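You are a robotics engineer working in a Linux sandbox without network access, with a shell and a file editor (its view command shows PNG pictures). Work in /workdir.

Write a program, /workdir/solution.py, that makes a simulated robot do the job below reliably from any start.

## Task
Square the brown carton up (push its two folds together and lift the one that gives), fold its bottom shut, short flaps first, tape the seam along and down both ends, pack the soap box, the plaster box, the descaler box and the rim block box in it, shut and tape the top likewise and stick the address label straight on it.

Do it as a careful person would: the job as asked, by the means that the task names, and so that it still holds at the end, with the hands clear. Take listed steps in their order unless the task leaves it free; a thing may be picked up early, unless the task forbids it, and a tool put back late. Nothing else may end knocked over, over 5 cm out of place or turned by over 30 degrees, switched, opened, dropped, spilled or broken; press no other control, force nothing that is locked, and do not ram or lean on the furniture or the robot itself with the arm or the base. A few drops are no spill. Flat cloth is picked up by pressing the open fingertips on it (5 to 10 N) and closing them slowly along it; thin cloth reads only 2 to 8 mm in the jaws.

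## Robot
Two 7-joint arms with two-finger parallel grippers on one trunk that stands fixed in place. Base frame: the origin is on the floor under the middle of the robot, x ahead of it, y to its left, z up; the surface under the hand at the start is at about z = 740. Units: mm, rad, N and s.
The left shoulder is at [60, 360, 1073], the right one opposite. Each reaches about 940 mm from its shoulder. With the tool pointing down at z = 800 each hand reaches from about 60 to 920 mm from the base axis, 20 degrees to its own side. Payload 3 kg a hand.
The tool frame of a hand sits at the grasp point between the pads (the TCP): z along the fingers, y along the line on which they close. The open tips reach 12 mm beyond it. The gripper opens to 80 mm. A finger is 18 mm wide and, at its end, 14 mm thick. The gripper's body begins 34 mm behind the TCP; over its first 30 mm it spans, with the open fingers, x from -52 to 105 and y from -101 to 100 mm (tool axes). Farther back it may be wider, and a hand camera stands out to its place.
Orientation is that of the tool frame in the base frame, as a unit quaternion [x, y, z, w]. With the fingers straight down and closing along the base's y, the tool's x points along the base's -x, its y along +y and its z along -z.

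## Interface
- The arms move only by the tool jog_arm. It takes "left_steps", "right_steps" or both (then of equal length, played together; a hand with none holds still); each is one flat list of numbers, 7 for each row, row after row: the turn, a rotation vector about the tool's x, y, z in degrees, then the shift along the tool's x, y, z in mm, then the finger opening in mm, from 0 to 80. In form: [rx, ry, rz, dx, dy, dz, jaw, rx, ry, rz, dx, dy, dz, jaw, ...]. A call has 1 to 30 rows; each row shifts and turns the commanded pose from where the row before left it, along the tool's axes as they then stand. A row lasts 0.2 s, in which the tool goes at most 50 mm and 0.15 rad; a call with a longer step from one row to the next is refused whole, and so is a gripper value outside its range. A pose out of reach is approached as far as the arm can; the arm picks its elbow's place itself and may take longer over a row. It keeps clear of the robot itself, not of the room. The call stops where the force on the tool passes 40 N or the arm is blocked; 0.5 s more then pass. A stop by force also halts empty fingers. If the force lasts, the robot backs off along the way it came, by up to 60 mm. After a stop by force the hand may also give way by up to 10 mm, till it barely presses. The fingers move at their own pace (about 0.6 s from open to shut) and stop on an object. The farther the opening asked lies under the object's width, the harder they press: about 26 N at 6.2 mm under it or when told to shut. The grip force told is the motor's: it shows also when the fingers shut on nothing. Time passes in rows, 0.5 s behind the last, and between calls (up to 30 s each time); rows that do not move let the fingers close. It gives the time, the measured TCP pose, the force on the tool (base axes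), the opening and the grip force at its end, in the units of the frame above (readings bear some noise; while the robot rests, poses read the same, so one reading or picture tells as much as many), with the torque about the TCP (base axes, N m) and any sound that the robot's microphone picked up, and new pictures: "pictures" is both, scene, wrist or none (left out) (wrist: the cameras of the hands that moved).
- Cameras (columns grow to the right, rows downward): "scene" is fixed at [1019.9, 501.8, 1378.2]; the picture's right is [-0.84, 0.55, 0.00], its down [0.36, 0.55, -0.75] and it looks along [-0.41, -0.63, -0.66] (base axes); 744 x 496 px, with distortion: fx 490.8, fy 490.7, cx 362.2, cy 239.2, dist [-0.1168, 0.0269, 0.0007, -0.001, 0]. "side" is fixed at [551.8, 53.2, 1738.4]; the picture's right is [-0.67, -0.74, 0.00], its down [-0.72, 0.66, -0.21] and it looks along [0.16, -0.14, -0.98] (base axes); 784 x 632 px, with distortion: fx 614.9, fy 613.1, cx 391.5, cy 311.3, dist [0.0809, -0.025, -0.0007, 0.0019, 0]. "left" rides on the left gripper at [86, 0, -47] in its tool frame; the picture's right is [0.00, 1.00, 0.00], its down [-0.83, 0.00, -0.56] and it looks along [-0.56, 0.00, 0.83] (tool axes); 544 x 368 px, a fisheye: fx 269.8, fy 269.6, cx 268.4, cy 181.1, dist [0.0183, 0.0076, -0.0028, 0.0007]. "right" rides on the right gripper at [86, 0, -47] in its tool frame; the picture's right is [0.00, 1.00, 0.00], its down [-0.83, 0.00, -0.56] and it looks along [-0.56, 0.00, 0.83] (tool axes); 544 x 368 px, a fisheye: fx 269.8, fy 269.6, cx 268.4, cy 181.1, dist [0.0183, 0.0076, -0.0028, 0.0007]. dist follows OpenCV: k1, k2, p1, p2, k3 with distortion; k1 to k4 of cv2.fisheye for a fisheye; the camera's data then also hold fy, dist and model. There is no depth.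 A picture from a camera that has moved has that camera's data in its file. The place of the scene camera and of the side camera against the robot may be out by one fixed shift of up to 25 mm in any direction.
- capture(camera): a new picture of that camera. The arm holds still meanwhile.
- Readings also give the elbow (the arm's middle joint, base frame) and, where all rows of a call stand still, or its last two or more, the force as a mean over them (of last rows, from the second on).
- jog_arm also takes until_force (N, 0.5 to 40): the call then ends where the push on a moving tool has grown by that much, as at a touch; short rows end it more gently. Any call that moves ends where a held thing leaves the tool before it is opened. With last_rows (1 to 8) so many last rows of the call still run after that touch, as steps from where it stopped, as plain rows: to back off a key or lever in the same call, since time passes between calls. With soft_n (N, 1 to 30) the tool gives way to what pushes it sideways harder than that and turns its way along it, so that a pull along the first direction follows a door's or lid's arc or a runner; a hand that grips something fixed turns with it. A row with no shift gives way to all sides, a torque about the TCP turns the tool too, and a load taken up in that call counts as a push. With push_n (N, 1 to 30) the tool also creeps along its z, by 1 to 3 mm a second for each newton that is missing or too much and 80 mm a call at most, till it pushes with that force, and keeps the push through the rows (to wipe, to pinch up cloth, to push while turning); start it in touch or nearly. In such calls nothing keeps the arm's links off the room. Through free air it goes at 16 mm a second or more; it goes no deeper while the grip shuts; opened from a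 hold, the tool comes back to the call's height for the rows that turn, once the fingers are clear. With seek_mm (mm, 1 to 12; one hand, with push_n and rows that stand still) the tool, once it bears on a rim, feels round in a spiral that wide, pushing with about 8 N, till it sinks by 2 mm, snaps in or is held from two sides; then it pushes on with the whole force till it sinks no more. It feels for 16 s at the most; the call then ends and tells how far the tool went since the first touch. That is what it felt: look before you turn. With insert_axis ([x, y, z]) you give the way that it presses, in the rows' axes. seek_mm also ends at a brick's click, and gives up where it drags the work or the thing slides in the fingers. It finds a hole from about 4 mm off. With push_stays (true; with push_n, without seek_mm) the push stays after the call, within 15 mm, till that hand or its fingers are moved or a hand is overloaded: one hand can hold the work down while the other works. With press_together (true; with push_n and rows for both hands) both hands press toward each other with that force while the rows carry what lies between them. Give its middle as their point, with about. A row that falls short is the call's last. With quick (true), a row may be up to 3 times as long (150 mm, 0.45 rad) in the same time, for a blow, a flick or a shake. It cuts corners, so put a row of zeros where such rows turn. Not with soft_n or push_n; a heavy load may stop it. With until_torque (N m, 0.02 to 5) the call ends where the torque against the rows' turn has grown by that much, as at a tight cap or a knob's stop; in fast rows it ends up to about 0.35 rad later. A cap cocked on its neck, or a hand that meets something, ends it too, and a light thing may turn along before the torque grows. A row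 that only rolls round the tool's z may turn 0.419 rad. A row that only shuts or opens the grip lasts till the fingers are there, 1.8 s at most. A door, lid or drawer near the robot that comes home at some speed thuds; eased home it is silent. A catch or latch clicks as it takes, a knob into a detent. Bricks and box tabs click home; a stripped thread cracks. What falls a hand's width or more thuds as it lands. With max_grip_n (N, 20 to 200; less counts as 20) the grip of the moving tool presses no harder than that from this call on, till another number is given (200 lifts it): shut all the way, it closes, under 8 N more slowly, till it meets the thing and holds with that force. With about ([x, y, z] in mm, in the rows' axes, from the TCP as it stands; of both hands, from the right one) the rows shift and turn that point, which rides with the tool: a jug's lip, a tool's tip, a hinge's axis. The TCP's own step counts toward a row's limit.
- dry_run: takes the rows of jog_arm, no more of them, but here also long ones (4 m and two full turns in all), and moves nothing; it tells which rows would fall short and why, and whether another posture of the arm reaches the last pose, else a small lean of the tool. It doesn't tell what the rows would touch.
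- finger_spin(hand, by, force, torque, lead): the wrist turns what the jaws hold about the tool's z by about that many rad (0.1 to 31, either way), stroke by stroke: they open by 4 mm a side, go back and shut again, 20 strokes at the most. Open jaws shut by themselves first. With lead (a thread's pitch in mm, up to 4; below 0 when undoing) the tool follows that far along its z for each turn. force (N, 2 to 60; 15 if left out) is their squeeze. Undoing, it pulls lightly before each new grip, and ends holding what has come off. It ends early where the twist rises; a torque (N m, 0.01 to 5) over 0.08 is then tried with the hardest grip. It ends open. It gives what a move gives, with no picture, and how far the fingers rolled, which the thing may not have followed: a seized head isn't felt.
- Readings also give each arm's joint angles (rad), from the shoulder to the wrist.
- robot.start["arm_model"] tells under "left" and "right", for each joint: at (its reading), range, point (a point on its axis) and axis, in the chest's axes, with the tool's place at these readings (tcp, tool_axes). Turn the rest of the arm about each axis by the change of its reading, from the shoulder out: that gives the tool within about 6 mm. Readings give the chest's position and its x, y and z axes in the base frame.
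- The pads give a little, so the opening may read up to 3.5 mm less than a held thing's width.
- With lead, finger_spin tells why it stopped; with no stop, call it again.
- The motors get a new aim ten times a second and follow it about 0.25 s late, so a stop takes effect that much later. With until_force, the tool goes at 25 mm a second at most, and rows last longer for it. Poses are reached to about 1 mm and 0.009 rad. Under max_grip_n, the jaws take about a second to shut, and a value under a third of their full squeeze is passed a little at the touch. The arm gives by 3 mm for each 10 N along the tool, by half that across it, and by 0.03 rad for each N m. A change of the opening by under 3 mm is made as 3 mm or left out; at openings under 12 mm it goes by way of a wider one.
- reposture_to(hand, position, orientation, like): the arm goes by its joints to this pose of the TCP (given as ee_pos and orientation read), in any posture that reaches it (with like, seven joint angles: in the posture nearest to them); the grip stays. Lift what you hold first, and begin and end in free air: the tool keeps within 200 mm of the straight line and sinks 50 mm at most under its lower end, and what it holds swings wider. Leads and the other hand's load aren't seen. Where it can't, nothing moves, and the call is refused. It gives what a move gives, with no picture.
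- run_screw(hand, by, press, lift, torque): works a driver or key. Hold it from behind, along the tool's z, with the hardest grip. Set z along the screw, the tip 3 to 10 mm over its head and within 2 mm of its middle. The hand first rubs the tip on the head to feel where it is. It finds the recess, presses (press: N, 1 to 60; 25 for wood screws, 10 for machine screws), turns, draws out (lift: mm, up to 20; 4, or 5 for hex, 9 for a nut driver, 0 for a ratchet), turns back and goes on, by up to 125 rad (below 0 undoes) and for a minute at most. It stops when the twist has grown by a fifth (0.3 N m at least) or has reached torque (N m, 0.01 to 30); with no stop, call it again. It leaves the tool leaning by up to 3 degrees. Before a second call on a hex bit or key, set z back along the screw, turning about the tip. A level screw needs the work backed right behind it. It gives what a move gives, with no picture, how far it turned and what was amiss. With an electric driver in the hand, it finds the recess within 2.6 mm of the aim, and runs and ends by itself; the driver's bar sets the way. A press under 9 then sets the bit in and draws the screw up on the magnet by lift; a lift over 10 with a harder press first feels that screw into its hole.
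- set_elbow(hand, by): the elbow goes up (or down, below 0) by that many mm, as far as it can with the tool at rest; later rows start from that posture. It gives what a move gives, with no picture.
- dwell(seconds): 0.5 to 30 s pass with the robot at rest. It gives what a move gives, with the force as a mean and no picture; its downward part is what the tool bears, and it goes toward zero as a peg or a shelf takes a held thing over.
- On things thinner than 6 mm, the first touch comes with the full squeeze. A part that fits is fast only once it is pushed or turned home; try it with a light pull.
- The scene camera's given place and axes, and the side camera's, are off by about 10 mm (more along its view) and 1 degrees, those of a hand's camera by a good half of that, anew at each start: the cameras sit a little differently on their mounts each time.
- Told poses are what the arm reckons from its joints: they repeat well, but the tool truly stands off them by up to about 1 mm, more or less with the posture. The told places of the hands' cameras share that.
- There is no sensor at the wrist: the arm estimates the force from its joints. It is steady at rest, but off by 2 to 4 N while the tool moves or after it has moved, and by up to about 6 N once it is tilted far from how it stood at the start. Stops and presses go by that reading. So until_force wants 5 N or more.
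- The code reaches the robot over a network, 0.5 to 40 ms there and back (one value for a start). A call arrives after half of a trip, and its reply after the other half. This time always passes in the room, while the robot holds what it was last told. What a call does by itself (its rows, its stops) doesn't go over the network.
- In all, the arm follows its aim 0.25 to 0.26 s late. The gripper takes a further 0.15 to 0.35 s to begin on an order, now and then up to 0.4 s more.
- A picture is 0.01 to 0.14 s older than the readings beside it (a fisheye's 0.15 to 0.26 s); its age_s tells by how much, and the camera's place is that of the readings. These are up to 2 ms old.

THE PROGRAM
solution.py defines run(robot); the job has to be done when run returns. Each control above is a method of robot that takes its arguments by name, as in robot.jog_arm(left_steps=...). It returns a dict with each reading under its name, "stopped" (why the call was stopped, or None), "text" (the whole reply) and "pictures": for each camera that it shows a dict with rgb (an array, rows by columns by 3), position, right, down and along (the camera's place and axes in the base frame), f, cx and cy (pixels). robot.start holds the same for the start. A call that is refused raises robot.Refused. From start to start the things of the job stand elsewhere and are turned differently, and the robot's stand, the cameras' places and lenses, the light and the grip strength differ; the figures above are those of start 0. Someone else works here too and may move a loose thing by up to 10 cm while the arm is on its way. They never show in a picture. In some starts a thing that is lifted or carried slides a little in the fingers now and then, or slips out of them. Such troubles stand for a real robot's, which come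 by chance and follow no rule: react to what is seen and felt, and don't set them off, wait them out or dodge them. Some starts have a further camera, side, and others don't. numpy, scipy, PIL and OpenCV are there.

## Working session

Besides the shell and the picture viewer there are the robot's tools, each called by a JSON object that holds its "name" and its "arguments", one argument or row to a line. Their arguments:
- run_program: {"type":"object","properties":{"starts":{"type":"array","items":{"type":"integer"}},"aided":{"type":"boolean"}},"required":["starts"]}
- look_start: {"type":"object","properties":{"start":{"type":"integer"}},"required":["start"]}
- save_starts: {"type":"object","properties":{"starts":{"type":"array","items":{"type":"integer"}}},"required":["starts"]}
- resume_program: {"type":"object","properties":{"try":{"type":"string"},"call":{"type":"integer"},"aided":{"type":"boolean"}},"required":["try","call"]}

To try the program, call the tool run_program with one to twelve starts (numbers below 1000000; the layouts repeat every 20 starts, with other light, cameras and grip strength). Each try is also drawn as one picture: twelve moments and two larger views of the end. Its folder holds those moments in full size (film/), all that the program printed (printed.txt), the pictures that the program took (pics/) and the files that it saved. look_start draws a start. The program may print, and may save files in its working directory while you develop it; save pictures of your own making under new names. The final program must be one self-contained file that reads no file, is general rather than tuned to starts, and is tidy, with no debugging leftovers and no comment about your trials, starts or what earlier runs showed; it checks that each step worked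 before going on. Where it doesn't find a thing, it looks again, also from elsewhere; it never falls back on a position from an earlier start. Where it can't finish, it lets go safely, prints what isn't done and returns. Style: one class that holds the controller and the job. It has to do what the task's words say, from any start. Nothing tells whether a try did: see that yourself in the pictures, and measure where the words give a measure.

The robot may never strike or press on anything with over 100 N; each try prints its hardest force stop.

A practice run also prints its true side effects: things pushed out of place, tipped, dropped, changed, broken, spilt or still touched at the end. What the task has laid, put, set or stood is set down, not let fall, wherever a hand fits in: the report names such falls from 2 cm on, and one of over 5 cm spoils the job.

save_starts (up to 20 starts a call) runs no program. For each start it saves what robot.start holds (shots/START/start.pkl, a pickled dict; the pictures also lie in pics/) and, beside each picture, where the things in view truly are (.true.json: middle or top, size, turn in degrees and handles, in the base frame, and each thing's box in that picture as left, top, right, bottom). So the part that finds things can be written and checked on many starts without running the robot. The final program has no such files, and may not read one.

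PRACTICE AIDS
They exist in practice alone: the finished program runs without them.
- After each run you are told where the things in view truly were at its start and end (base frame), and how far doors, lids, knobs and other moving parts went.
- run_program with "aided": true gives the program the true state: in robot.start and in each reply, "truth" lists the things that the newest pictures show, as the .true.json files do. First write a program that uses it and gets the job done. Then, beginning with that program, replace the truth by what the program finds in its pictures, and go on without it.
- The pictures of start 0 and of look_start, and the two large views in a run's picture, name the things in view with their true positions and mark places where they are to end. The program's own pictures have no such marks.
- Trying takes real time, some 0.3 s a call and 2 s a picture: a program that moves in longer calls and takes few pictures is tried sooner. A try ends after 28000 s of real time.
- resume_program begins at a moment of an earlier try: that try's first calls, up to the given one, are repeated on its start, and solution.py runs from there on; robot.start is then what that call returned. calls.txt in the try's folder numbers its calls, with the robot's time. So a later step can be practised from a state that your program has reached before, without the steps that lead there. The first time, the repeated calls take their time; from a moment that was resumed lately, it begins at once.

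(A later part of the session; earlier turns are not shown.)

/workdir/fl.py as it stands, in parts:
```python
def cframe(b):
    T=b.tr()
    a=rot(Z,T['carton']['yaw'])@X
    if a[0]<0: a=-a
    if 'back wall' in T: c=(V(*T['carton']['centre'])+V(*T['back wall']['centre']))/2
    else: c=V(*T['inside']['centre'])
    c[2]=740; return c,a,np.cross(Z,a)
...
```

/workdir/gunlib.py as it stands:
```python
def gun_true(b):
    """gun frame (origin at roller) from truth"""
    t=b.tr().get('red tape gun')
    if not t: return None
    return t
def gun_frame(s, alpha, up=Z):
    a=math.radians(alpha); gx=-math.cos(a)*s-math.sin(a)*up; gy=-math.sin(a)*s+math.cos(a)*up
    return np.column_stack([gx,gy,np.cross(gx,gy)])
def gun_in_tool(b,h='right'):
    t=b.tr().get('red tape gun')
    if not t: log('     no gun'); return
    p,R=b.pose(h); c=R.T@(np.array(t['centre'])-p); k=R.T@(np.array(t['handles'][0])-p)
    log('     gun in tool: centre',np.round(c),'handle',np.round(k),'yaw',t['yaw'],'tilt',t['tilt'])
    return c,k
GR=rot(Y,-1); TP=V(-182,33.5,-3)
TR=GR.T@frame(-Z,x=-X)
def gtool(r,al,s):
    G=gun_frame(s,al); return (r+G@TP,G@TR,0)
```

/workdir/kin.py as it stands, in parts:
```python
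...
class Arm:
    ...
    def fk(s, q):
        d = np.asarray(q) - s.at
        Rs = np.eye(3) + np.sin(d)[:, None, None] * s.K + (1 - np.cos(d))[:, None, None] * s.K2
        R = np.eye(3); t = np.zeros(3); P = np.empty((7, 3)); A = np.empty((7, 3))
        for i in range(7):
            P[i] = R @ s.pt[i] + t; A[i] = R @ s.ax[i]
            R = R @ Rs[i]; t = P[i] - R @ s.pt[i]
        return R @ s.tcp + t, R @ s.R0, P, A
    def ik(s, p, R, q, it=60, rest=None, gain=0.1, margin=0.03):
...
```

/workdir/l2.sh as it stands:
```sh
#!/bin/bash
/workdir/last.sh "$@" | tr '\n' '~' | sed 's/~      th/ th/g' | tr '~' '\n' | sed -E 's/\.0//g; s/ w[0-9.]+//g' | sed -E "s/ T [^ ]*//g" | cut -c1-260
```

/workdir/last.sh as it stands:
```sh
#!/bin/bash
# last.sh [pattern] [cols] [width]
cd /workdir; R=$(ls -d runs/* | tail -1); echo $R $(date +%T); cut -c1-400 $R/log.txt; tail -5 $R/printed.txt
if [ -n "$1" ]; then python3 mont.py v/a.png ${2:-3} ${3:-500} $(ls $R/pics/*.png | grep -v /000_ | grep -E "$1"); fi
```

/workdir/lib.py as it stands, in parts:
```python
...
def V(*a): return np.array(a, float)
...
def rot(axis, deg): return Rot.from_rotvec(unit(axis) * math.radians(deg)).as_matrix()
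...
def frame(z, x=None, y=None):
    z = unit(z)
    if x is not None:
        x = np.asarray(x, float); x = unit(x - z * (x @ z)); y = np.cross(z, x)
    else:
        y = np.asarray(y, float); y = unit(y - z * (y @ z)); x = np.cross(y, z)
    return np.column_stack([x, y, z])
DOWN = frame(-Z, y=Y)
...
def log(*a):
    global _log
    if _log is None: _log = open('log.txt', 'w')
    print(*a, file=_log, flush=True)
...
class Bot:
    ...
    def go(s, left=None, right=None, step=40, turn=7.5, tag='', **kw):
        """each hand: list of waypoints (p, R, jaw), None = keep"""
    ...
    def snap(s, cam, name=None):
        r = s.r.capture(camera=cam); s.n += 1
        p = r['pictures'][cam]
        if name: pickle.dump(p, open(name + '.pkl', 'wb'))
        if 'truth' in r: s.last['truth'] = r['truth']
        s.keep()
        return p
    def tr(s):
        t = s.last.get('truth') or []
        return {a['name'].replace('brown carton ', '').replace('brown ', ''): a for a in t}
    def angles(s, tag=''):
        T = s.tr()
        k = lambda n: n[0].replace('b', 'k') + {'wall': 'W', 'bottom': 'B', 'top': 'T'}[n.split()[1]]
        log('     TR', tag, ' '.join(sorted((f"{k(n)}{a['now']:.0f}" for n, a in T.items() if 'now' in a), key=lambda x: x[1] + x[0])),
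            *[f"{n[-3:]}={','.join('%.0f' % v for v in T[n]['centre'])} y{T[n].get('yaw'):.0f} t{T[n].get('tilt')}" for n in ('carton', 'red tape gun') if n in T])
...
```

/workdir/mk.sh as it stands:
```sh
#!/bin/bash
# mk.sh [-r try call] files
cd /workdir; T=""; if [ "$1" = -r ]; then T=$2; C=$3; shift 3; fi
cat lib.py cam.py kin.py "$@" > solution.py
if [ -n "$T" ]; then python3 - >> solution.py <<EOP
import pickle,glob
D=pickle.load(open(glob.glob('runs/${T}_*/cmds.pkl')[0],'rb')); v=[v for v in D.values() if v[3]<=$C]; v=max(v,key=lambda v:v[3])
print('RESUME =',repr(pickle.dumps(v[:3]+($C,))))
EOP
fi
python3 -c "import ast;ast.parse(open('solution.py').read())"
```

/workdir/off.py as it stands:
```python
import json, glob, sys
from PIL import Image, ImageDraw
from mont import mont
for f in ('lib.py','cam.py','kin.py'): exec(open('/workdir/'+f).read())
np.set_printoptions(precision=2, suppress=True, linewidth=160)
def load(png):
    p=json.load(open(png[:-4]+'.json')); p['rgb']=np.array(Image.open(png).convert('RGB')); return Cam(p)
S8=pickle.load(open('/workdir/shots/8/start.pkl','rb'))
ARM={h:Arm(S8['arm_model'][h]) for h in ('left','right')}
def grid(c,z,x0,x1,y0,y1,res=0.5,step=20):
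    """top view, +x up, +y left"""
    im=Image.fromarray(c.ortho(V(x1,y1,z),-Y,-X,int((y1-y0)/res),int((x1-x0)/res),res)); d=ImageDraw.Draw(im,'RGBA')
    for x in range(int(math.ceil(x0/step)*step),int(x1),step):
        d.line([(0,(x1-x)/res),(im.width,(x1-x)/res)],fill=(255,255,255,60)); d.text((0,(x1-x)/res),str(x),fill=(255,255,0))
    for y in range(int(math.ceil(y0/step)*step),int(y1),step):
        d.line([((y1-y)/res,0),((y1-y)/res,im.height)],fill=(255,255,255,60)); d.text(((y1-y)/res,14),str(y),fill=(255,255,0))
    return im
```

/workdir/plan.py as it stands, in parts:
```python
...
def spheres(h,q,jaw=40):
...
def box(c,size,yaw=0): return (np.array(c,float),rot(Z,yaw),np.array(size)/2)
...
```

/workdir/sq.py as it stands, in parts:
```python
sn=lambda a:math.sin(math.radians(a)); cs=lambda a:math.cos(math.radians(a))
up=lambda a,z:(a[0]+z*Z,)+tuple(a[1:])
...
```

```bash
cd /workdir && cat > f2.py <<'E'
def clampers(M,Q,tl,tr,d,jaw=50):
    out=[]; a,n,z=Q.T
    for sg,t in ((1,tl),(-1,tr)):
        R=frame(-sg*n*cs(t)+a*sn(t),x=-a)
        out.append((M+sg*n*(88.5-d)-R@V(9*(t>3)+0*t,0,12)*V(1,1,1) if False else M+sg*n*(88.5-d)-R@V(9 if t>3 else 0,0,12),R,jaw))
    return out
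def both(b,W,**k): return b.go(left=[w[0] for w in W],right=[w[1] for w in W],**k)
def cinfo(b):
    T=b.tr(); log('     ',*[f"{n}={T[n]['centre']} y{T[n].get('yaw')} t{T[n].get('tilt')};" for n in ('carton','back wall','inside') if n in T])
def flip2(b,c,a,n):
    psi=math.degrees(math.atan2(-a[1],a[0])); Q0=rot(Z,-psi); M0=c+Q0@V(-50,0,145); M1=V(640,-170,740+173.5)
    H=lambda M,Q,d:clampers(M,Q,20,0,d)
    both(b,[H(M0+Z*120,Q0,-70),H(M0+Z*20,Q0,-30),H(M0,Q0,-12)],step=25,tag='approach'); 
    both(b,[H(M0,Q0,5)],step=3,tag='clamp',pictures='scene'); cinfo(b)
    W=[H(M0+Z*20,Q0,5)]+[H(M0+(M1-M0)*f+Z*(20+40*sn(180*f)),rot(Z,-psi*(1-f))@rot(Y,90*f),5) for f in np.linspace(0,1,7)[1:]]
    both(b,W,step=15,turn=6,tag='flip a',pictures='scene'); cinfo(b)
    both(b,[H(M1,rot(Y,90),5)],step=4,tag='down'); both(b,[H(M1,rot(Y,90),-20)],step=6,tag='open',pictures='scene'); cinfo(b); b.angles()
    M0=V(M1[0]+(189.5-145)-88,M1[1],740+150); psi=19; Q1=rot(Z,-psi); M2=V(690,-165,740)+Q1@V(150-123.5,0,88)
    G=lambda M,Q,d:clampers(M,Q,20,10,d)
    both(b,[G(M0+Z*20,np.eye(3),-25),G(M0,np.eye(3),-12)],step=25,tag='regrip')
    both(b,[G(M0,np.eye(3),5)],step=3,tag='clamp',pictures='scene'); cinfo(b)
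    W=[G(M0+Z*20,np.eye(3),5)]+[G(M0+(M2-M0)*f+Z*(20+50*sn(180*f)),rot(Z,-psi*f)@rot(Y,90*f),5) for f in np.linspace(0,1,7)[1:]]
    both(b,W,step=15,turn=6,tag='flip b',pictures='scene'); cinfo(b)
    both(b,[G(M2,Q1@rot(Y,90),5)],step=4,tag='down'); both(b,[G(M2,Q1@rot(Y,90),-20)],step=6,tag='open',pictures='scene'); cinfo(b); b.angles()
    both(b,[G(M2+Z*180,Q1@rot(Y,90),-60)],tag='away'); b.snap('side'); cinfo(b)
def gun_down(b):
    G0=rot(Z,9); g=V(695,-619,769)+G0@V(48,0,-3); R=frame(-Z,x=-G0[:,0])
    b.go(right=[(V(700,-520,1050),R,0),(g+Z*100,R,0),(g+Z*25,R,0)],step=25,turn=5,tag='gun over',pictures='scene'); gun_in_tool(b)
    b.go(right=(g,R,0),step=4,tag='gun down'); b.go(right=[(g,R,44)]*3+[(g+Z*150,R,44)],step=25,tag='off',pictures='scene'); b.angles()
E
cat > e16.py <<'E'
def main(robot):
    b = Bot(robot); b.verbose=True
    b.go(left=[up(b.cmd['left'],100),(V(600,80,1080),DOWN,50)])
    gun_down(b)
    b.snap('side'); c,a,n=cframe(b); log(c,a)
    flip2(b,c,a,n)
E
./mk.sh -r 044 117 sq.py fl.py gunlib.py f2.py e16.py
```

```text
(no output)
```

{"name": "resume_program", "arguments": {
  "try": "044_start8",
  "call": 117,
  "aided": true
}}

```text
start 8: the program crashed; ended at 258 s after 8 calls; force stops 0; side effects: supplies is still touched; supplies back is still touched; picture: runs/046_start8/film.png
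truly, at the start (base frame, mm): brown carton middle [760.0, -165.0, 742.0], turned -90.0 degrees; soap box middle [770.0, 40.0, 755.0], turned -87.0 degrees; brown carton inside top [715.0, -165.0, 828.0], turned -90.0 degrees; plaster box middle [770.0, 165.0, 753.0], turned -94.0 degrees; descaler box middle [675.0, 40.0, 757.0], turned -92.0 degrees; rim block box middle [675.0, 165.0, 756.0], turned -85.0 degrees; address label middle [895.0, 70.0, 815.0], turned -90.0 degrees; brown carton back bottom flap middle [666.0, -335.0, 752.0], turned to 0.0 degrees (shut 90.0, open 0.0); brown carton right bottom flap middle [670.0, -370.0, 745.0], turned to -0.0 degrees (shut 90.0, open 0.0); brown carton back wall middle [760.0, -335.0, 752.0], turned to 178.0 degrees (shut 90.0, open 0.0); brown carton front bottom flap middle [666.0, -165.0, 742.0], turned to 0.0 degrees (shut 90.0, open 0.0); brown carton right wall middle [760.0, -370.0, 745.0], turned to 2.0 degrees (shut 90.0, open 0.0); brown carton left bottom flap middle [670.0, -130.0, 749.0], turned to 0.0 degrees (shut 90.0, open 0.0); brown carton left wall middle [760.0, -130.0, 749.0], turned to 2.0 degrees (shut 90.0, open 0.0); label feeder middle [921.0, 70.0, 777.0], turned -90.0 degrees; brown carton back top flap middle [854.0, -335.0, 752.0], turned to 0.0 degrees (shut 90.0, open 0.0)
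truly, at the end (base frame, mm): brown carton middle [738.0, -88.0, 876.0], turned 162.0 degrees; soap box middle [770.0, 40.0, 755.0], turned -87.0 degrees; brown carton inside top [711.0, -170.0, 921.0], turned 162.0 degrees; plaster box middle [770.0, 165.0, 753.0], turned -94.0 degrees; descaler box middle [675.0, 40.0, 757.0], turned -92.0 degrees; rim block box middle [675.0, 165.0, 756.0], turned -85.0 degrees; address label middle [895.0, 70.0, 815.0], turned -90.0 degrees; brown carton back wall middle [677.0, -250.0, 876.0], turned to 92.2 degrees (shut 90.0, open 0.0); brown carton back bottom flap middle [691.0, -209.0, 927.0], turned to 90.2 degrees (shut 90.0, open 0.0); brown carton front bottom flap middle [725.0, -129.0, 927.0], turned to 90.2 degrees (shut 90.0, open 0.0); brown carton right bottom flap middle [633.0, -146.0, 923.0], turned to 90.0 degrees (shut 90.0, open 0.0); brown carton front top flap middle [738.0, -88.0, 783.0], turned to 0.9 degrees (shut 90.0, open 0.0); brown carton back top flap middle [678.0, -250.0, 783.0], turned to 0.5 degrees (shut 90.0, open 0.0); brown carton right wall middle [592.0, -131.0, 876.0], turned to 87.8 degrees (shut 90.0, open 0.0); brown carton right top flap middle [593.0, -131.0, 787.0], turned to 1.3 degrees (shut 90.0, open 0.0); brown carton left bottom flap middle [783.0, -192.0, 923.0], turned to 90.0 degrees (shut 90.0, open 0.0)
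truly, parts that move: brown carton back bottom flap turns from 90 (shut) to 0 (open) degrees: 0 at the start, 0 to 90.2 on the way, 90.2 at the end; brown carton right bottom flap turns from 90 (shut) to 0 (open) degrees: -0 at the start, -0 to 90 on the way, 90 at the end; brown carton back wall turns from 90 (shut) to 0 (open) degrees: 178 at the start, 92.2 to 178 on the way, 92.2 at the end; brown carton front bottom flap turns from 90 (shut) to 0 (open) degrees: 0 at the start, 0 to 90.3 on the way, 90.2 at the end; brown carton right wall turns from 90 (shut) to 0 (open) degrees: 2 at the start, 2 to 87.8 on the way, 87.8 at the end; brown carton left bottom flap turns from 90 (shut) to 0 (open) degrees: 0 at the start, 0 to 90 on the way, 90 at the end; brown carton left wall turns from 90 (shut) to 0 (open) degrees: 2 at the start, 2 to 87.8 on the way, 87.8 at the end; brown carton back top flap turns from 90 (shut) to 0 (open) degrees: 0 at the start, 0 to 1.2 on the way, 0.5 at the end
Traceback (most recent call last):
  File "solution.py", line 35, in run
    try: main(robot)
         ~~~~^^^^^^^
  File "solution.py", line 352, in main
    flip2(b,c,a,n)
    ~~~~~^^^^^^^^^
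  File "solution.py", line 331, in flip2
    both(b,[H(M0,Q0,5)],step=3,tag='clamp',pictures='scene'); cinfo(b)
                                                              ~~~~~^^^
  File "solution.py", line 326, in cinfo
    T=b.tr(); log('     ',*[f"{n}={T[n]['centre']} y{T[n].get('yaw')} t{T[n].get('tilt')};" for n in ('carton','back wall','inside') if n in T])
                                   ~~~~^^^^^^^^^^
KeyError: 'centre'
```

```bash
cd /workdir && ./l2.sh scene 3 500
```

```text
runs/046_start8 00:25:53
[118] 237s  | l 600,79,1080 F -1.1,3.1,0.8 q 0.3,0.2,0.2,1.8,-0,1.1,0.5
[120] 246s gun over | r 741,-608,792 err -1,3,1/0 F -0.7,0,-2.8 q -0.5,0.9,0.2,1.4,-0.2,0.8,-0.4
     gun in tool: centre [-47.  17.   4.] handle [46. -1. -7.] yaw 9 tilt 7
[121] 248s gun down | r 741,-609,767 err -2,2,1/1 F 1.4,-0.1,1.8 q -0.5,1,0.2,1.4,-0.2,0.8,-0.4
[122] 251s off | r 741,-610,915 err -1,1,-1/1 F -0.5,-0.6,-0.1 q -0.6,0.7,0.3,1.4,-0.2,1,-0.4
     TR  fB90 kB90 lB90 rB90 fT1 rT1 kW92 rW88 ton=737,-89,876 y162 t90 gun=785,-585,769 y9 t0
[ 706.5 -170.5  740. ] [ 0.95105652 -0.30901699 -0.        ]
[124] 256s approach | l 698,-49,886 err -0,-2,1/0 F 1.4,3.4,-3.5 q -0,1,0.5,1.5,1.6,1.1,-0.9 | r 625,-260,888 err 1,2,3/1 F 0.2,-0.9,0.5 q -1,0.8,0.8,2.1,1.3,1,-1.1
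[125] 258s clamp | l 696,-57,885 err 3,6,0/0 F 5.2,13.6,-2 q -0,1,0.5,1.5,1.6,1.1,-0.9 | r 630,-249,888 err 0,-3,2/1 F -6.4,-9.6,2.7 q -0.9,0.8,0.8,2.1,1.4,1,-1.1
                                                              




^^^
  File "solution.py", line 326, in cinfo
    T=b.tr(); log('     ',*[f"{n}={T[n]['centre']} y{T[n].get('yaw')} t{T[n].get('tilt')};" for n in ('carton','back wall','inside') if n in T])
                                   



^^^^^^^^^^
KeyError: 'centre'
```

```bash
cd /workdir && sed -i "s/('carton','back wall','inside') if n in T/('carton','back wall') if n in T/" f2.py && cat > e16.py <<'E'
def main(robot):
    b = Bot(robot); b.verbose=True
    c=V(706.5,-170.5,740); a=rot(Z,-18)@X
    flip2(b,c,a,np.cross(Z,a))
E
./mk.sh -r 046 123 sq.py fl.py gunlib.py f2.py e16.py
```

```text
(no output)
```

{"name": "resume_program", "arguments": {
  "try": "046_start8",
  "call": 123,
  "aided": true
}}

```text
start 8: the program ran to its end; ended at 277 s after 10 calls; force stops 0; side effects: supplies back is still touched; supplies back top is still touched; supplies front top is still touched; picture: runs/047_start8/film.png
truly, at the start (base frame, mm): brown carton middle [760.0, -165.0, 742.0], turned -90.0 degrees; soap box middle [770.0, 40.0, 755.0], turned -87.0 degrees; brown carton inside top [715.0, -165.0, 828.0], turned -90.0 degrees; plaster box middle [770.0, 165.0, 753.0], turned -94.0 degrees; descaler box middle [675.0, 40.0, 757.0], turned -92.0 degrees; rim block box middle [675.0, 165.0, 756.0], turned -85.0 degrees; address label middle [895.0, 70.0, 815.0], turned -90.0 degrees; brown carton back bottom flap middle [666.0, -335.0, 752.0], turned to 0.0 degrees (shut 90.0, open 0.0); brown carton right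 bottom flap middle [670.0, -370.0, 745.0], turned to -0.0 degrees (shut 90.0, open 0.0); brown carton back wall middle [760.0, -335.0, 752.0], turned to 178.0 degrees (shut 90.0, open 0.0); brown carton front bottom flap middle [666.0, -165.0, 742.0], turned to 0.0 degrees (shut 90.0, open 0.0); brown carton right wall middle [760.0, -370.0, 745.0], turned to 2.0 degrees (shut 90.0, open 0.0); brown carton left bottom flap middle [670.0, -130.0, 749.0], turned to 0.0 degrees (shut 90.0, open 0.0); brown carton left wall middle [760.0, -130.0, 749.0], turned to 2.0 degrees (shut 90.0, open 0.0); label feeder middle [921.0, 70.0, 777.0], turned -90.0 degrees; brown carton back top flap middle [854.0, -335.0, 752.0], turned to 0.0 degrees (shut 90.0, open 0.0)
truly, at the end (base frame, mm): brown carton middle [712.0, -80.0, 792.0], turned -19.0 degrees; soap box middle [770.0, 40.0, 755.0], turned -87.0 degrees; plaster box middle [770.0, 165.0, 753.0], turned -94.0 degrees; descaler box middle [675.0, 40.0, 757.0], turned -92.0 degrees; rim block box middle [675.0, 165.0, 756.0], turned -85.0 degrees; address label middle [895.0, 70.0, 815.0], turned -90.0 degrees; brown carton front top flap middle [711.0, -82.0, 886.0], turned to 3.8 degrees (shut 90.0, open 0.0); brown carton back wall middle [661.0, -246.0, 794.0], turned to 92.2 degrees (shut 90.0, open 0.0); brown carton back top flap middle [661.0, -245.0, 888.0], turned to 0.5 degrees (shut 90.0, open 0.0); brown carton back bottom flap middle [675.0, -206.0, 743.0], turned to 90.2 degrees (shut 90.0, open 0.0); brown carton front bottom flap middle [698.0, -122.0, 742.0], turned to 90.2 degrees (shut 90.0, open 0.0); brown carton right top flap middle [801.0, -202.0, 883.0], turned to 1.3 degrees (shut 90.0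, open 0.0); brown carton right wall middle [802.0, -203.0, 793.0], turned to 87.8 degrees (shut 90.0, open 0.0); brown carton right bottom flap middle [760.0, -191.0, 746.0], turned to 89.9 degrees (shut 90.0, open 0.0); brown carton left bottom flap middle [613.0, -136.0, 746.0], turned to 89.9 degrees (shut 90.0, open 0.0); brown carton left top flap middle [572.0, -123.0, 883.0], turned to 1.2 degrees (shut 90.0, open 0.0)
truly, parts that move: brown carton back bottom flap turns from 90 (shut) to 0 (open) degrees: 0 at the start, 0 to 90.2 on the way, 90.2 at the end; brown carton right bottom flap turns from 90 (shut) to 0 (open) degrees: -0 at the start, -0 to 90 on the way, 89.9 at the end; brown carton back wall turns from 90 (shut) to 0 (open) degrees: 178 at the start, 92.2 to 178 on the way, 92.2 at the end; brown carton front bottom flap turns from 90 (shut) to 0 (open) degrees: 0 at the start, 0 to 90.3 on the way, 90.2 at the end; brown carton right wall turns from 90 (shut) to 0 (open) degrees: 2 at the start, 2 to 87.8 on the way, 87.8 at the end; brown carton left bottom flap turns from 90 (shut) to 0 (open) degrees: 0 at the start, 0 to 90 on the way, 89.9 at the end; brown carton left wall turns from 90 (shut) to 0 (open) degrees: 2 at the start, 2 to 87.8 on the way, 87.8 at the end; brown carton back top flap turns from 90 (shut) to 0 (open) degrees: 0 at the start, 0 to 1.2 on the way, 0.5 at the end
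```

```bash
cd /workdir && ./l2.sh scene 3 500
```

```text
runs/047_start8 00:28:34
[124] 256s approach | l 698,-49,886 err -0,-2,1/0 F 0.1,3.4,-2.6 q -0,1,0.5,1.5,1.6,1.1,-0.9 | r 625,-260,887 err 1,2,2/1 F 0.8,0,2.1 q -0.9,0.8,0.8,2.1,1.4,1.1,-1.1
[125] 258s clamp | l 696,-58,885 err 3,6,0/0 F 4.4,14.7,-1.9 q -0,1,0.5,1.5,1.6,1.1,-0.9 | r 630,-249,888 err 1,-3,3/0 F -4.7,-11,3.2 q -0.9,0.8,0.8,2.1,1.4,1,-1.2
      carton=[738, -88, 876] y162 t90; back wall=[677, -250, 876] yNone tNone;
[126] 262s flip a | l 642,-68,930 err 2,4,1/0 F 0.6,13.6,-0.8 q 0.1,0.7,0.5,1.8,1.4,0.8,0.8 | r 642,-270,936 err 2,-5,2/0 F -0.7,-10.7,0.2 q -0.8,0.8,0.7,1.9,1.1,1.4,0.7
      carton=[643, -84, 883] y175 t89; back wall=[641, -257, 892] yNone tNone;
[127] 264s down | l 641,-67,909 err 1,5,0/0 F -1.4,16.9,-1.1 q 0.1,0.7,0.5,1.7,1.4,0.8,0.8 | r 642,-270,916 err 2,-4,3/1 F 0.3,-11.8,5.7 q -0.8,0.8,0.7,1.9,1.1,1.4,0.7
[128] 266s open | l 639,-49,910 err -1,-2,0/0 F 0.1,2.1,-2.4 q 0.1,0.7,0.5,1.8,1.4,0.8,0.8 | r 641,-288,916 err 1,2,2/1 F 0,1.5,0.5 q -0.8,0.8,0.6,1.9,1.1,1.4,0.7
      carton=[651, -82, 864] y-90 t92; back wall=[650, -256, 863] yNone tNone;
     TR  fB90 kB90 lB90 rB90 fT1 kT0 rT1 kW92 lW88 rW88 ton=651,-82,864 y-90 t92
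[129] 269s regrip | l 600,-57,890 F -1.2,2.9,-1 q 0,0.7,0.5,2,2.2,1,-1.4 | r 604,-281,892 err 0,3,2/1 F -0.3,0.3,0.1 q -1,0.8,0.8,2.1,1.1,1.1,-1
[130] 271s clamp | l 602,-67,890 err 1,6,0/1 F -2.5,15.4,0.9 q 0.1,0.7,0.5,2,2.2,1,-1.4 | r 605,-271,893 err 2,-4,3/1 F 0.3,-12.6,3.6 q -1,0.8,0.8,2.1,1.1,1.1,-1
      carton=[652, -82, 864] y-91 t92; back wall=[650, -256, 865] yNone tNone;
[131] 277s flip b | l 748,-75,846 err 1,6,2/0 F 4.5,14,-1.9 q 0.1,1.6,0.8,0.5,0.4,1.3,1.3 | r 684,-269,843 err 0,-4,2/0 F -4.7,-10.7,-0.9 q -0.7,0.9,0.7,1.9,1.3,0.9,0.5
      carton=[712, -81, 792] y-19 t88; back wall=[661, -247, 798] yNone tNone;
[132] 277s down | l 747,-76,846 err 0,6,22/0 F 3.7,13.4,-1.8 q 0.1,1.6,0.8,0.5,0.4,1.3,1.3 | r 683,-270,839 err -0,-4,18/0 F -4.2,-10.9,-0.8 q -0.7,0.9,0.7,1.9,1.3,0.9,0.5
     ! left hand out of reach, approached as far as the arm can: row 1 (row 1: the arm is stretched; short by 5 mm and 0 rad)
     resync left
     resync right
ABORT
```

View /workdir/v/a.png

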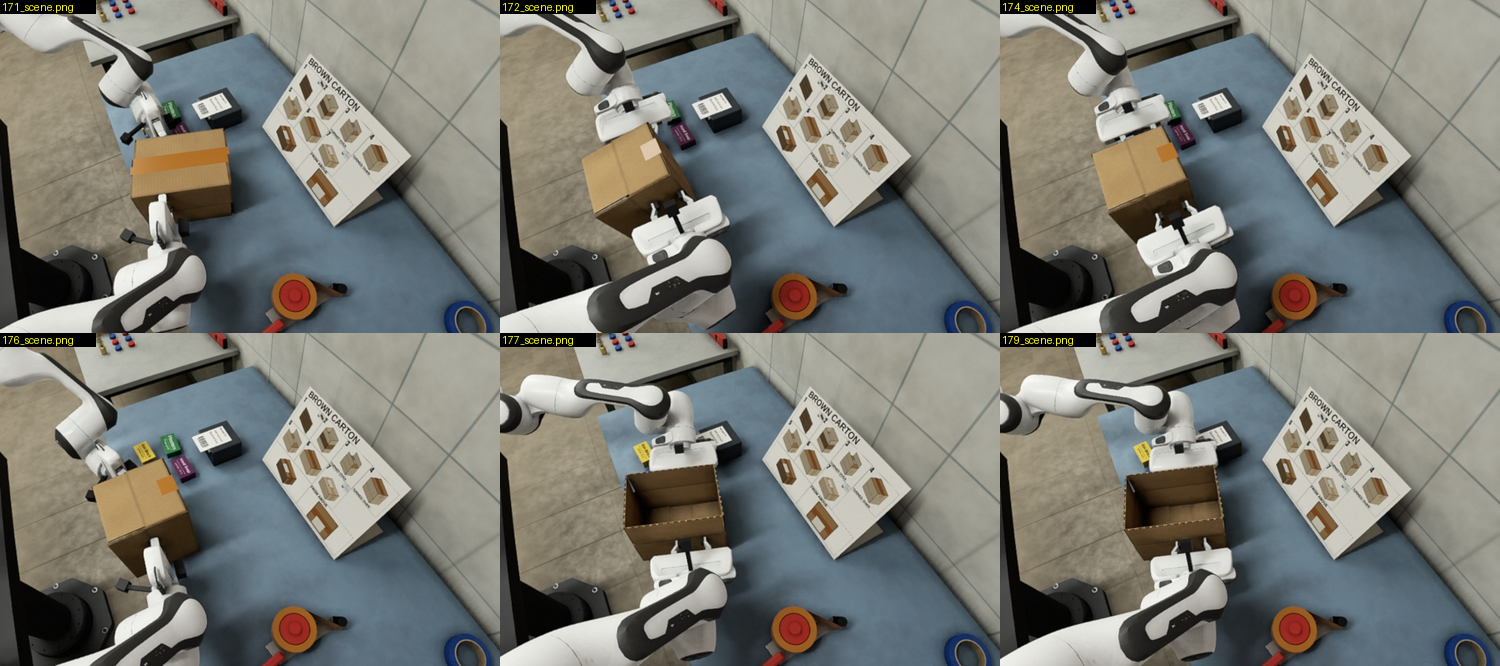

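```bash
cd /workdir && python3 - <<'E'
s=open('f2.py').read()
i=s.index('def flip2'); j=s.index('def gun_down')
s=s[:i]+'''def quarter(b,M0,psi0,M1,psi1,lever,tl,tr):
    H=lambda M,Q,d:clampers(M,Q,tl,tr,d); Q0=rot(Z,-psi0); h0=M0[2]-740; Q1=rot(Z,-psi1)@rot(Y,90)
    both(b,[H(M0,Q0,-12)],step=25,tag='near'); both(b,[H(M0,Q0,5)],step=3,tag='clamp',pictures='scene'); cinfo(b)
    W=[]
    for f in np.linspace(0,1,10):
        M=M0+(M1-M0)*f; M[2]=740+16+lever*sn(90*f)+h0*cs(90*f); W.append(H(M,rot(Z,-psi0-(psi1-psi0)*f)@rot(Y,90*f),5))
    both(b,W,step=20,turn=6,tag='flip',pictures='scene'); cinfo(b)
    both(b,[H(M1,Q1,5)],step=4,tag='down'); both(b,[H(M1,Q1,-25)],step=6,tag='open',pictures='scene'); cinfo(b); b.angles()
    return H(M1+Z*180,Q1,-60)
def flip2(b,c,a,n):
    psi=math.degrees(math.atan2(-a[1],a[0])); Q0=rot(Z,-psi); M0=c+Q0@V(-50,0,143)
    H=lambda M,Q,d:clampers(M,Q,20,0,d)
    both(b,[H(M0+Z*120,Q0,-70),H(M0+Z*20,Q0,-30)],step=25,tag='approach')
    quarter(b,M0,psi,V(645,-165,740+173.5),0,173.5,20,0)
    W=quarter(b,V(645+46.5-85,-165,740+150),0,V(645+26.5,-152,740+85),0,85,20,10)
    both(b,[W],tag='away'); b.snap('side'); cinfo(b)
'''+s[j:]
open('f2.py','w').write(s)
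E
cat > pk.py <<'E'
def pack(b,c,a,n):
    T=b.tr(); lean=8; RB=rot(a,-lean)@frame(-Z,x=n)
    def P(x,z,tilt=0,j=0,y=-27):
        return (c+a*x+n*y+Z*z,rot(n,-tilt)@RB,j)
    floor=7
    for name,x,tilt,z0,push in (('descaler box',32,20,7,1),('soap box',-14,0,7,-1),('rim block box',0,0,7,0),('plaster box',0,0,39,0)):
        t=T[name]; l,w,h=t['size']; u=rot(Z,t['yaw'])@X; u=u*np.sign(u[1]); g=V(*t['centre'][:2],740+h-5)
        R=rot(np.cross(u,Z),-lean)@frame(-Z,x=u)
        b.go(left=[(V(*b.cmd['left'][0][:2],990),),(V(*g[:2],990),R,w+22),(g+Z*50,R,w+22)],tag='over '+name); b.go(left=(g,R,w+22),step=12)
        b.go(left=[(g,R,0)]*2,max_grip_n=20,tag='grip')
        z=z0+2+(h-5)*cs(tilt)+w/2*sn(tilt)+l/2*sn(lean)
        b.go(left=[(g+Z*30,R,0),(V(*g[:2],985),R,0),P(x*.3,245,tilt*.3)],step=30,tag='carry',pictures='both')
        b.go(left=[P(x*.3,150,tilt*.3),P(x,z+25,tilt)],step=15,tag='in'); b.go(left=P(x,z,tilt),step=5,tag='set')
        b.go(left=[P(x,z,tilt,w+14)]*3+[P(x,z+35,tilt,w+14)],step=12,tag='release',pictures='both'); cinfo(b); log('   ',b.tr().get(name))
        if push:
            x0=x-push*(w/2+20); zt=7+h-2; t0=12 if push<0 else 0
            b.go(left=[P(x0,z+35,t0,0),P(x0,z+35,t0,0),P(x0,zt,t0,0)],step=12,tag='behind')
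            b.go(left=[P(x0+push*4,zt,t0,40),P(x0+push*8,zt,t0,80),P(push*8,zt,0,80),P(0,zt,0,50)],step=5,tag='push',pictures='both'); cinfo(b); log('   ',b.tr().get(name))
        b.go(left=[P(0,150,0,50),P(0,240,0,50)],step=20,tag='out'); cinfo(b)
    b.go(left=(V(600,100,1050),DOWN,80)); b.snap('side'); b.angles()
E
cat > e16.py <<'E'
def main(robot):
    b = Bot(robot); b.verbose=True
    c=V(706.5,-170.5,740); a=rot(Z,-18)@X
    flip2(b,c,a,np.cross(Z,a))
    b.go(left=(V(640,100,1000),frame(-Z,x=Y),80),right=(V(600,-420,1000),DOWN,80)); b.snap('side'); b.snap('scene')
    c,a,n=cframe(b); log(c,a)
    pack(b,c,a,n)
E
./mk.sh -r 046 123 sq.py fl.py gunlib.py f2.py pk.py e16.py
```

```text
(no output)
```

{"name": "resume_program", "arguments": {
  "try": "046_start8",
  "call": 123,
  "aided": true
}}

```text
start 8: the program ran to its end; ended at 300 s after 23 calls; force stops 0; side effects: supplies descaler is still touched; supplies left top is still touched; supplies right top is still touched; picture: runs/048_start8/film.png
truly, at the start (base frame, mm): brown carton middle [760.0, -165.0, 742.0], turned -90.0 degrees; soap box middle [770.0, 40.0, 755.0], turned -87.0 degrees; brown carton inside top [715.0, -165.0, 828.0], turned -90.0 degrees; plaster box middle [770.0, 165.0, 753.0], turned -94.0 degrees; descaler box middle [675.0, 40.0, 757.0], turned -92.0 degrees; rim block box middle [675.0, 165.0, 756.0], turned -85.0 degrees; address label middle [895.0, 70.0, 815.0], turned -90.0 degrees; brown carton back bottom flap middle [666.0, -335.0, 752.0], turned to 0.0 degrees (shut 90.0, open 0.0); brown carton right bottom flap middle [670.0, -370.0, 745.0], turned to -0.0 degrees (shut 90.0, open 0.0); brown carton back wall middle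 [760.0, -335.0, 752.0], turned to 178.0 degrees (shut 90.0, open 0.0); brown carton front bottom flap middle [666.0, -165.0, 742.0], turned to 0.0 degrees (shut 90.0, open 0.0); brown carton right wall middle [760.0, -370.0, 745.0], turned to 2.0 degrees (shut 90.0, open 0.0); brown carton left bottom flap middle [670.0, -130.0, 749.0], turned to 0.0 degrees (shut 90.0, open 0.0); brown carton left wall middle [760.0, -130.0, 749.0], turned to 2.0 degrees (shut 90.0, open 0.0); label feeder middle [921.0, 70.0, 777.0], turned -90.0 degrees; brown carton back top flap middle [854.0, -335.0, 752.0], turned to 0.0 degrees (shut 90.0, open 0.0)
truly, at the end (base frame, mm): brown carton middle [636.0, -61.0, 804.0], turned 0.0 degrees; soap box middle [770.0, 40.0, 755.0], turned -87.0 degrees; brown carton inside top [642.0, -148.0, 760.0], turned 0.0 degrees; plaster box middle [770.0, 165.0, 753.0], turned -94.0 degrees; descaler box middle [679.0, -187.0, 815.0], turned -89.0 degrees; rim block box middle [675.0, 165.0, 756.0], turned -85.0 degrees; address label middle [895.0, 70.0, 815.0], turned -90.0 degrees; brown carton back wall middle [641.0, -234.0, 805.0], turned to 92.2 degrees (shut 90.0, open 0.0); brown carton back bottom flap middle [649.0, -191.0, 755.0], turned to 90.2 degrees (shut 90.0, open 0.0); brown carton right bottom flap middle [723.0, -150.0, 770.0], turned to 89.9 degrees (shut 90.0, open 0.0); brown carton right wall middle [759.0, -148.0, 822.0], turned to 87.8 degrees (shut 90.0, open 0.0); brown carton back top flap middle [628.0, -236.0, 898.0], turned to -1.5 degrees (shut 90.0, open 0.0); brown carton front bottom flap middle [643.0, -104.0, 754.0], turned to 90.2 degrees (shut 90.0, open 0.0); brown carton right top flap middle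 [751.0, -148.0, 912.0], turned to -7.0 degrees (shut 90.0, open 0.0); brown carton left bottom flap middle [567.0, -146.0, 747.0], turned to 89.9 degrees (shut 90.0, open 0.0); brown carton front top flap middle [622.0, -60.0, 897.0], turned to -1.4 degrees (shut 90.0, open 0.0)
truly, parts that move: brown carton back bottom flap turns from 90 (shut) to 0 (open) degrees: 0 at the start, 0 to 90.2 on the way, 90.2 at the end; brown carton right bottom flap turns from 90 (shut) to 0 (open) degrees: -0 at the start, -0 to 90 on the way, 89.9 at the end; brown carton back wall turns from 90 (shut) to 0 (open) degrees: 178 at the start, 92.2 to 178 on the way, 92.2 at the end; brown carton front bottom flap turns from 90 (shut) to 0 (open) degrees: 0 at the start, 0 to 90.3 on the way, 90.2 at the end; brown carton right wall turns from 90 (shut) to 0 (open) degrees: 2 at the start, 2 to 87.8 on the way, 87.8 at the end; brown carton left bottom flap turns from 90 (shut) to 0 (open) degrees: 0 at the start, 0 to 90 on the way, 89.9 at the end; brown carton left wall turns from 90 (shut) to 0 (open) degrees: 2 at the start, 2 to 87.8 on the way, 87.8 at the end; brown carton back top flap turns from 90 (shut) to 0 (open) degrees: 0 at the start, -1.5 to 1.2 on the way, -1.5 at the end
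```

```bash
cd /workdir && ./l2.sh 'scene|left' 4 400 | cut -c1-200 | sed -E 's/ q [^|]*\|/ |/'
```

```text
runs/048_start8 00:31:47
[124] 256s approach | l 704,-32,904 err 0,-2,1/0 F 0.8,3.9,-4.6 | r 620,-277,906 err 1,2,3/1 F 0.2,-0.3,0.8 q -1,0.8,0.8,2.2,1.3,1.1,-1.1
[125] 257s near | l 699,-49,883 F 2.1,3.2,-3.8 | r 625,-260,885 err 1,2,2/1 F -0.6,0.4,1.1 q -0.9,0.8,0.8,2.1,1.4,1.1,-1.2
[126] 258s clamp | l 696,-58,883 err 3,5,0/0 F 5.3,14.7,-3 | r 630,-249,885 err 0,-4,2/1 F -4.5,-10.8,2.8 q -0.9,0.8,0.8,2.1,1.4,1,-1.2
      carton=[739, -88, 876] y162 t90; back wall=[677, -251, 876] yNone tNone;
[127] 263s flip | l 646,-63,925 err 1,4,0/0 F -0.1,15.3,-2.3 | r 647,-265,931 err 2,-5,2/0 F 0.2,-10.8,-0.6 q -0.8,0.8,0.7,1.9,1.1,1.4,0.7
      carton=[638, -79, 876] y68 t89; back wall=[638, -252, 886] yNone tNone;
[128] 264s down | l 647,-63,910 err 2,5,0/0 F -1.6,16.6,-2.5 | r 648,-265,915 err 3,-5,2/0 F -0.2,-10.4,1.2 q -0.8,0.8,0.7,1.9,1.1,1.3,0.7
[129] 266s open | l 644,-40,910 err -1,-2,1/0 F 0.7,1.3,-2.2 | r 647,-289,916 err 2,1,2/0 F -0.1,1.6,-0.1 q -0.8,0.8,0.6,1.9,1,1.4,0.7
      carton=[638, -82, 864] y-90 t92; back wall=[638, -255, 863] yNone tNone;
     TR  fB90 kB90 lB90 rB90 fT1 kT0 rT1 kW92 lW88 rW88 ton=638,-82,864 y-90 t92
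[130] 269s near | l 611,-52,890 F 0.9,3.6,-2.1 | r 615,-277,892 err 1,2,2/1 F -0.2,0.1,0.3 q -1,0.9,0.8,2.1,1.1,1.1,-1
[131] 271s clamp | l 612,-62,890 err 1,5,0/1 F -1.1,16.3,2.1 | r 615,-267,893 err 2,-5,3/1 F -0.7,-12.9,4.5 q -1,0.9,0.8,2.1,1.1,1.1,-1
      carton=[640, -77, 864] y-90 t92; back wall=[638, -251, 864] yNone tNone;
[132] 275s flip | l 672,-50,837 err 1,4,0/0 F 0.4,14,-4.2 | r 674,-254,836 err 2,-5,2/1 F -0.1,-10.8,0.9 q -0.6,1,0.6,1.7,1,1.2,0.7
      carton=[639, -68, 802] y0 t87; back wall=[645, -241, 813] yNone tNone;
[133] 276s down | l 673,-50,820 err 1,4,-0/0 F 0.3,15.8,-2.5 | r 674,-254,820 err 2,-5,2/0 F -0.1,-10.2,-0.7 q -0.6,1,0.6,1.7,1,1.2,0.7
[134] 278s open | l 672,-27,821 err 0,-3,-0/0 F -0.6,1,-2.2 | r 672,-277,821 err 1,2,2/0 F -0.4,1.8,-0.4 q -0.6,1,0.6,1.7,0.9,1.2,0.7
      carton=[638, -64, 792] y0 t90; back wall=[644, -237, 792] yNone tNone;
     TR  fB90 kB90 lB90 rB90 fT1 kT0 rT1 kW92 lW88 rW88 ton=638,-64,792 y0 t90
[135] 280s away | l 670,9,1000 err -1,-2,-1/0 F 0.6,1,-2.9 | r 672,-312,1000 err 1,1,2/0 F 0.5,0.5,-1.3 q -0.8,0.6,0.6,1.8,1,1.4,0.9
      carton=[638, -64, 792] y0 t90; back wall=[644, -237, 792] yNone tNone;
[137] 285s  | l 639,98,1000 F 1,1.4,0.1 | r 602,-418,1002 err 2,2,2/1 F -0.7,0.5,0.5 q -0.7,0.1,0.6,2.2,-0,0.9,-0.1
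[ 641.  -150.5  740. ] [1. 0. 0.]
[140] 287s over descaler box | l 674,38,818 err -2,-2,-1/0 F 0.6,1.9,-1.7 q 0.1,0.8,0.4,1.7,-0.2,0.7,-1.1
[141] 289s  | l 674,38,769 err -1,-2,0/0 F 1.1,2.8,-0.7 q 0.2,0.9,0.4,1.6,-0.2,0.6,-1
[142] 292s grip | l 674,38,769 err -1,-2,0/0 F 0.7,3.2,-1 q 0.2,0.9,0.4,1.6,-0.2,0.6,-1
[143] 295s carry | l 650,-179,985 F -0.4,3.2,-2.6 q 0.5,0.9,0.4,1.1,-0.3,1.1,-0.7
[144] 298s in | l 672,-184,821 err -1,-6,6/1 F -1.9,2.9,-0.1 q 0.6,1,0.2,1.2,-0.5,0.6,-0.5
     ! the left forearm leant on something, up to 18 N
[145] 300s set STOP:stopped in row 4 (left hand): the arm was blocked (forearm o | l 674,-189,826 err 1,-12,36/4 F -5.1,3.7,-4 q 0.6,1,0.2,1.2,-0.5,0.5,-0.5
ABORT
```

View /workdir/runs/048_start8/film.png

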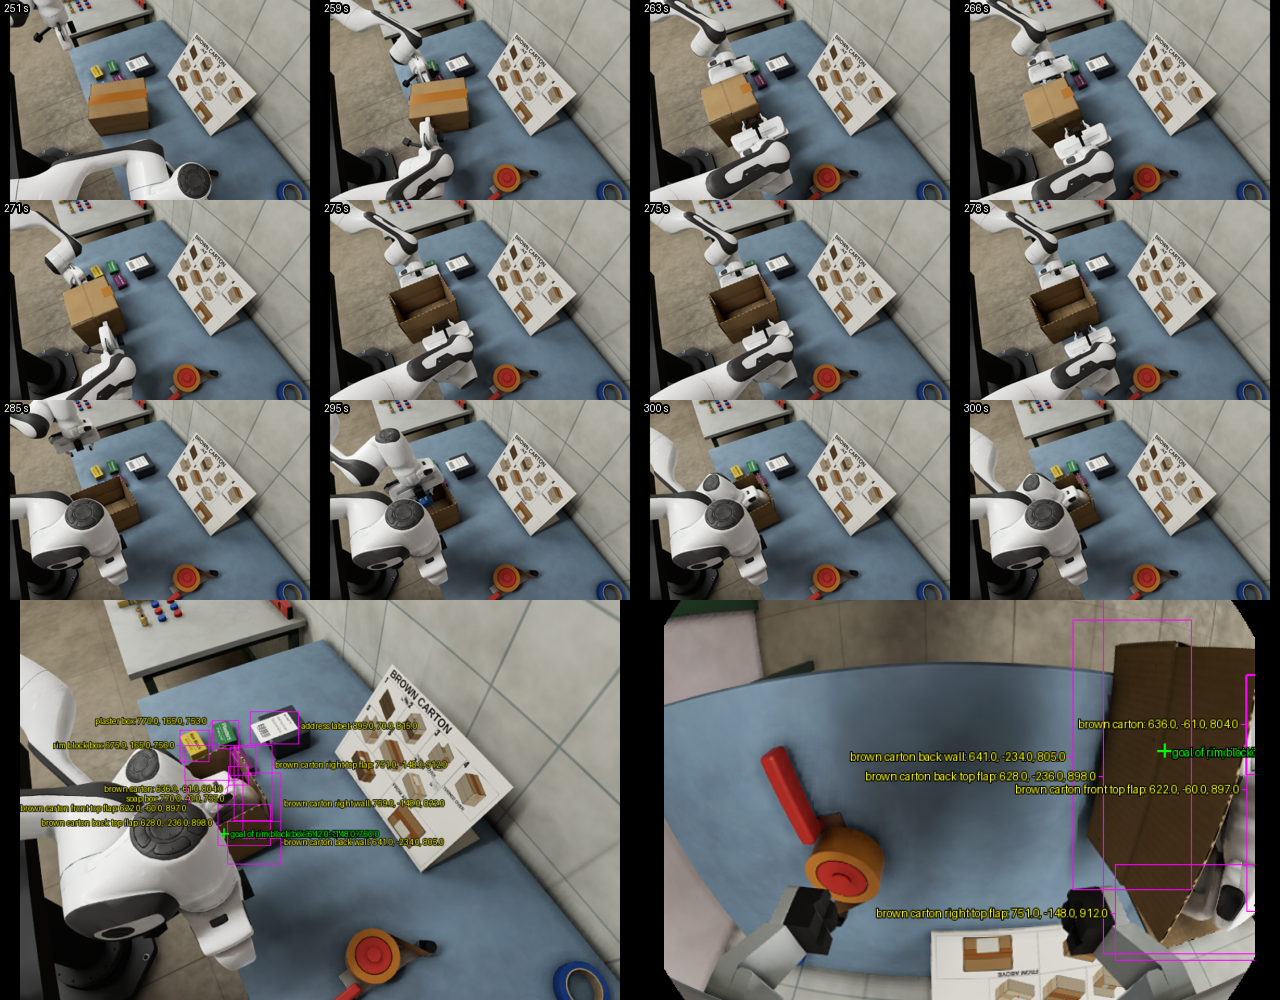

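```bash
cd /workdir && cat > p3.py <<'E'
from plan import *
def flaps(c):
    return {'near':box((c[0]-122,c[1],833),(4,170,186)),'far':box((c[0]+122,c[1],833),(4,170,186)),'left':box((c[0],c[1]+87,835),(240,4,190)),'right':box((c[0],c[1]-87,835),(240,4,190))}
def cl(h,q,room):
    S=[s for s in spheres(h,q) if s[2] in('strip','wrist','l6','fore')]; best=(999,'')
    for n,(c,R,hs) in room.items():
        for p,r,nm in S:
            d=np.abs(R.T@(p-c))-hs; d=np.linalg.norm(np.maximum(d,0))+min(d.max(),0)-r
            if d<best[0]: best=(round(float(d)),nm+'-'+n)
    return best
q0=V(.6,1,.2,1.2,-.5,.6,-.5)
def t(c,x,z,tilt,lean,q=q0):
    R=rot(Y,-tilt)@rot(X,-lean)@frame(-Z,x=Y); q,e=ARM['left'].ik(V(c[0]+x,c[1]-27,z),R,q); P=ARM['left'].fk(q)[2]
    print(c,x,z,tilt,lean,'e%.0f'%e,q,cl('left',q,flaps(c)),'wrist',P[4].round(),'r %.0f'%np.linalg.norm(P[4]-P[1]))
t((641,-150),32,821,20,8); t((641,-150),32,835,20,8)
for c in((641,-150),(645,-140)):
  for x,z,ti,le in ((20,785,5,0),(-24,787,-10,0),(24,787,10,0),(0,778,0,0),(0,778,0,-4),(15,778,0,0)): t(c,x,z,ti,le,V(.6,1,.2,1.2,-.2,.9,-.7))
E
python3 p3.py
```

```text
(641, -150) 32 821 20 8 e0 [ 0.59  1.04  0.2   1.22 -0.51  0.58 -0.55] (-4, 'strip-near') wrist [563. -74. 988.] r 670
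(641, -150) 32 835 20 8 e0 [ 0.58  1.02  0.21  1.23 -0.51  0.6  -0.56] (10, 'strip-near') wrist [ 563.  -74. 1002.] r 668
(641, -150) 20 785 5 0 e0 [ 0.67  1.27  0.16  0.78 -0.24  1.04 -0.74] (6, 'strip-near') wrist [ 584. -112.  986.] r 710
(641, -150) -24 787 -10 0 e0 [ 0.64  1.32  0.25  0.65 -0.13  1.31 -0.8 ] (33, 'wrist-left') wrist [ 590. -116. 1002.] r 716
(641, -150) 24 787 10 0 e0 [ 0.68  1.21  0.12  0.91 -0.29  0.91 -0.69] (-5, 'strip-near') wrist [ 574. -109.  981.] r 702
(641, -150) 0 778 0 0 e0 [ 0.66  1.26  0.19  0.81 -0.21  1.09 -0.76] (8, 'strip-near') wrist [ 580. -113.  985.] r 709
(641, -150) 0 778 0 -4 e0 [ 0.7   1.37  0.16  0.58 -0.22  1.24 -0.76] (9, 'strip-near') wrist [ 581. -127.  989.] r 718
(641, -150) 15 778 0 0 e0 [ 0.69  1.44  0.15  0.47 -0.16  1.24 -0.81] (13, 'strip-near') wrist [ 592. -116.  985.] r 719
(645, -140) 20 785 5 0 e0 [ 0.65  1.24  0.16  0.84 -0.24  1.01 -0.75] (6, 'strip-near') wrist [ 587. -103.  986.] r 707
(645, -140) -24 787 -10 0 e0 [ 0.62  1.28  0.25  0.74 -0.13  1.27 -0.81] (33, 'wrist-left') wrist [ 594. -106. 1002.] r 713
(645, -140) 24 787 10 0 e0 [ 0.67  1.18  0.12  0.96 -0.29  0.89 -0.7 ] (-5, 'strip-near') wrist [577. -99. 981.] r 698
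(645, -140) 0 778 0 0 e0 [ 0.64  1.23  0.19  0.87 -0.21  1.06 -0.77] (8, 'strip-near') wrist [ 584. -104.  985.] r 705
(645, -140) 0 778 0 -4 e0 [ 0.68  1.31  0.16  0.7  -0.23  1.19 -0.76] (9, 'strip-near') wrist [ 585. -118.  989.] r 714
(645, -140) 15 778 0 0 e0 [ 0.65  1.34  0.19  0.66 -0.2   1.15 -0.8 ] (13, 'strip-near') wrist [ 597. -105.  985.] r 716
```

```bash
cd /workdir && cat >> p3.py <<'E'
print()
def t2(c,x,z,tilt,lean):
    R=rot(Y,-tilt)@rot(X,-lean)@frame(-Z,x=Y); p=V(c[0]+x,c[1]-27,z); q,e=ARM['left'].ik(p,R,V(.6,1,.2,1.2,-.2,.9,-.7)); P=ARM['left'].fk(q)[2]
    return '%4.0f/%3d%s'%(np.linalg.norm(P[4]-P[1])+e,*[(k[0],k[1][0]+k[1].split('-')[1][0]) for k in [cl('left',q,flaps(c))]][0])
c=(630,-155)
for x,z,ti in ((20,787,5),(-24,787,-10),(0,787,0),(0,787,-5),(26,795,10),(-28,790,-15)):
    print(x,z,ti,[t2(c,x,z,ti,le) for le in (0,6,12,18)])
E
python3 p3.py | tail -6
```

```text
20 787 5 [' 706/  8sn', ' 693/  2wl', ' 681/-13wl', ' 671/-25wl']
-24 787 -10 [' 712/ 32wl', ' 697/ 16wl', ' 683/  2wl', ' 671/ -9wl']
0 787 0 [' 703/ 17sn', ' 690/  8wl', ' 677/ -7wl', ' 666/-18wl']
0 787 -5 [' 716/ 30wl', ' 702/ 13wl', ' 689/ -1wl', ' 677/-12wl']
26 795 10 [' 698/  3sn', ' 685/ -1sn', ' 674/-14wl', ' 664/-25wl']
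-28 790 -15 [' 722/ 37wl', ' 707/ 21wl', ' 693/  8wl', ' 680/ -3wl']
```

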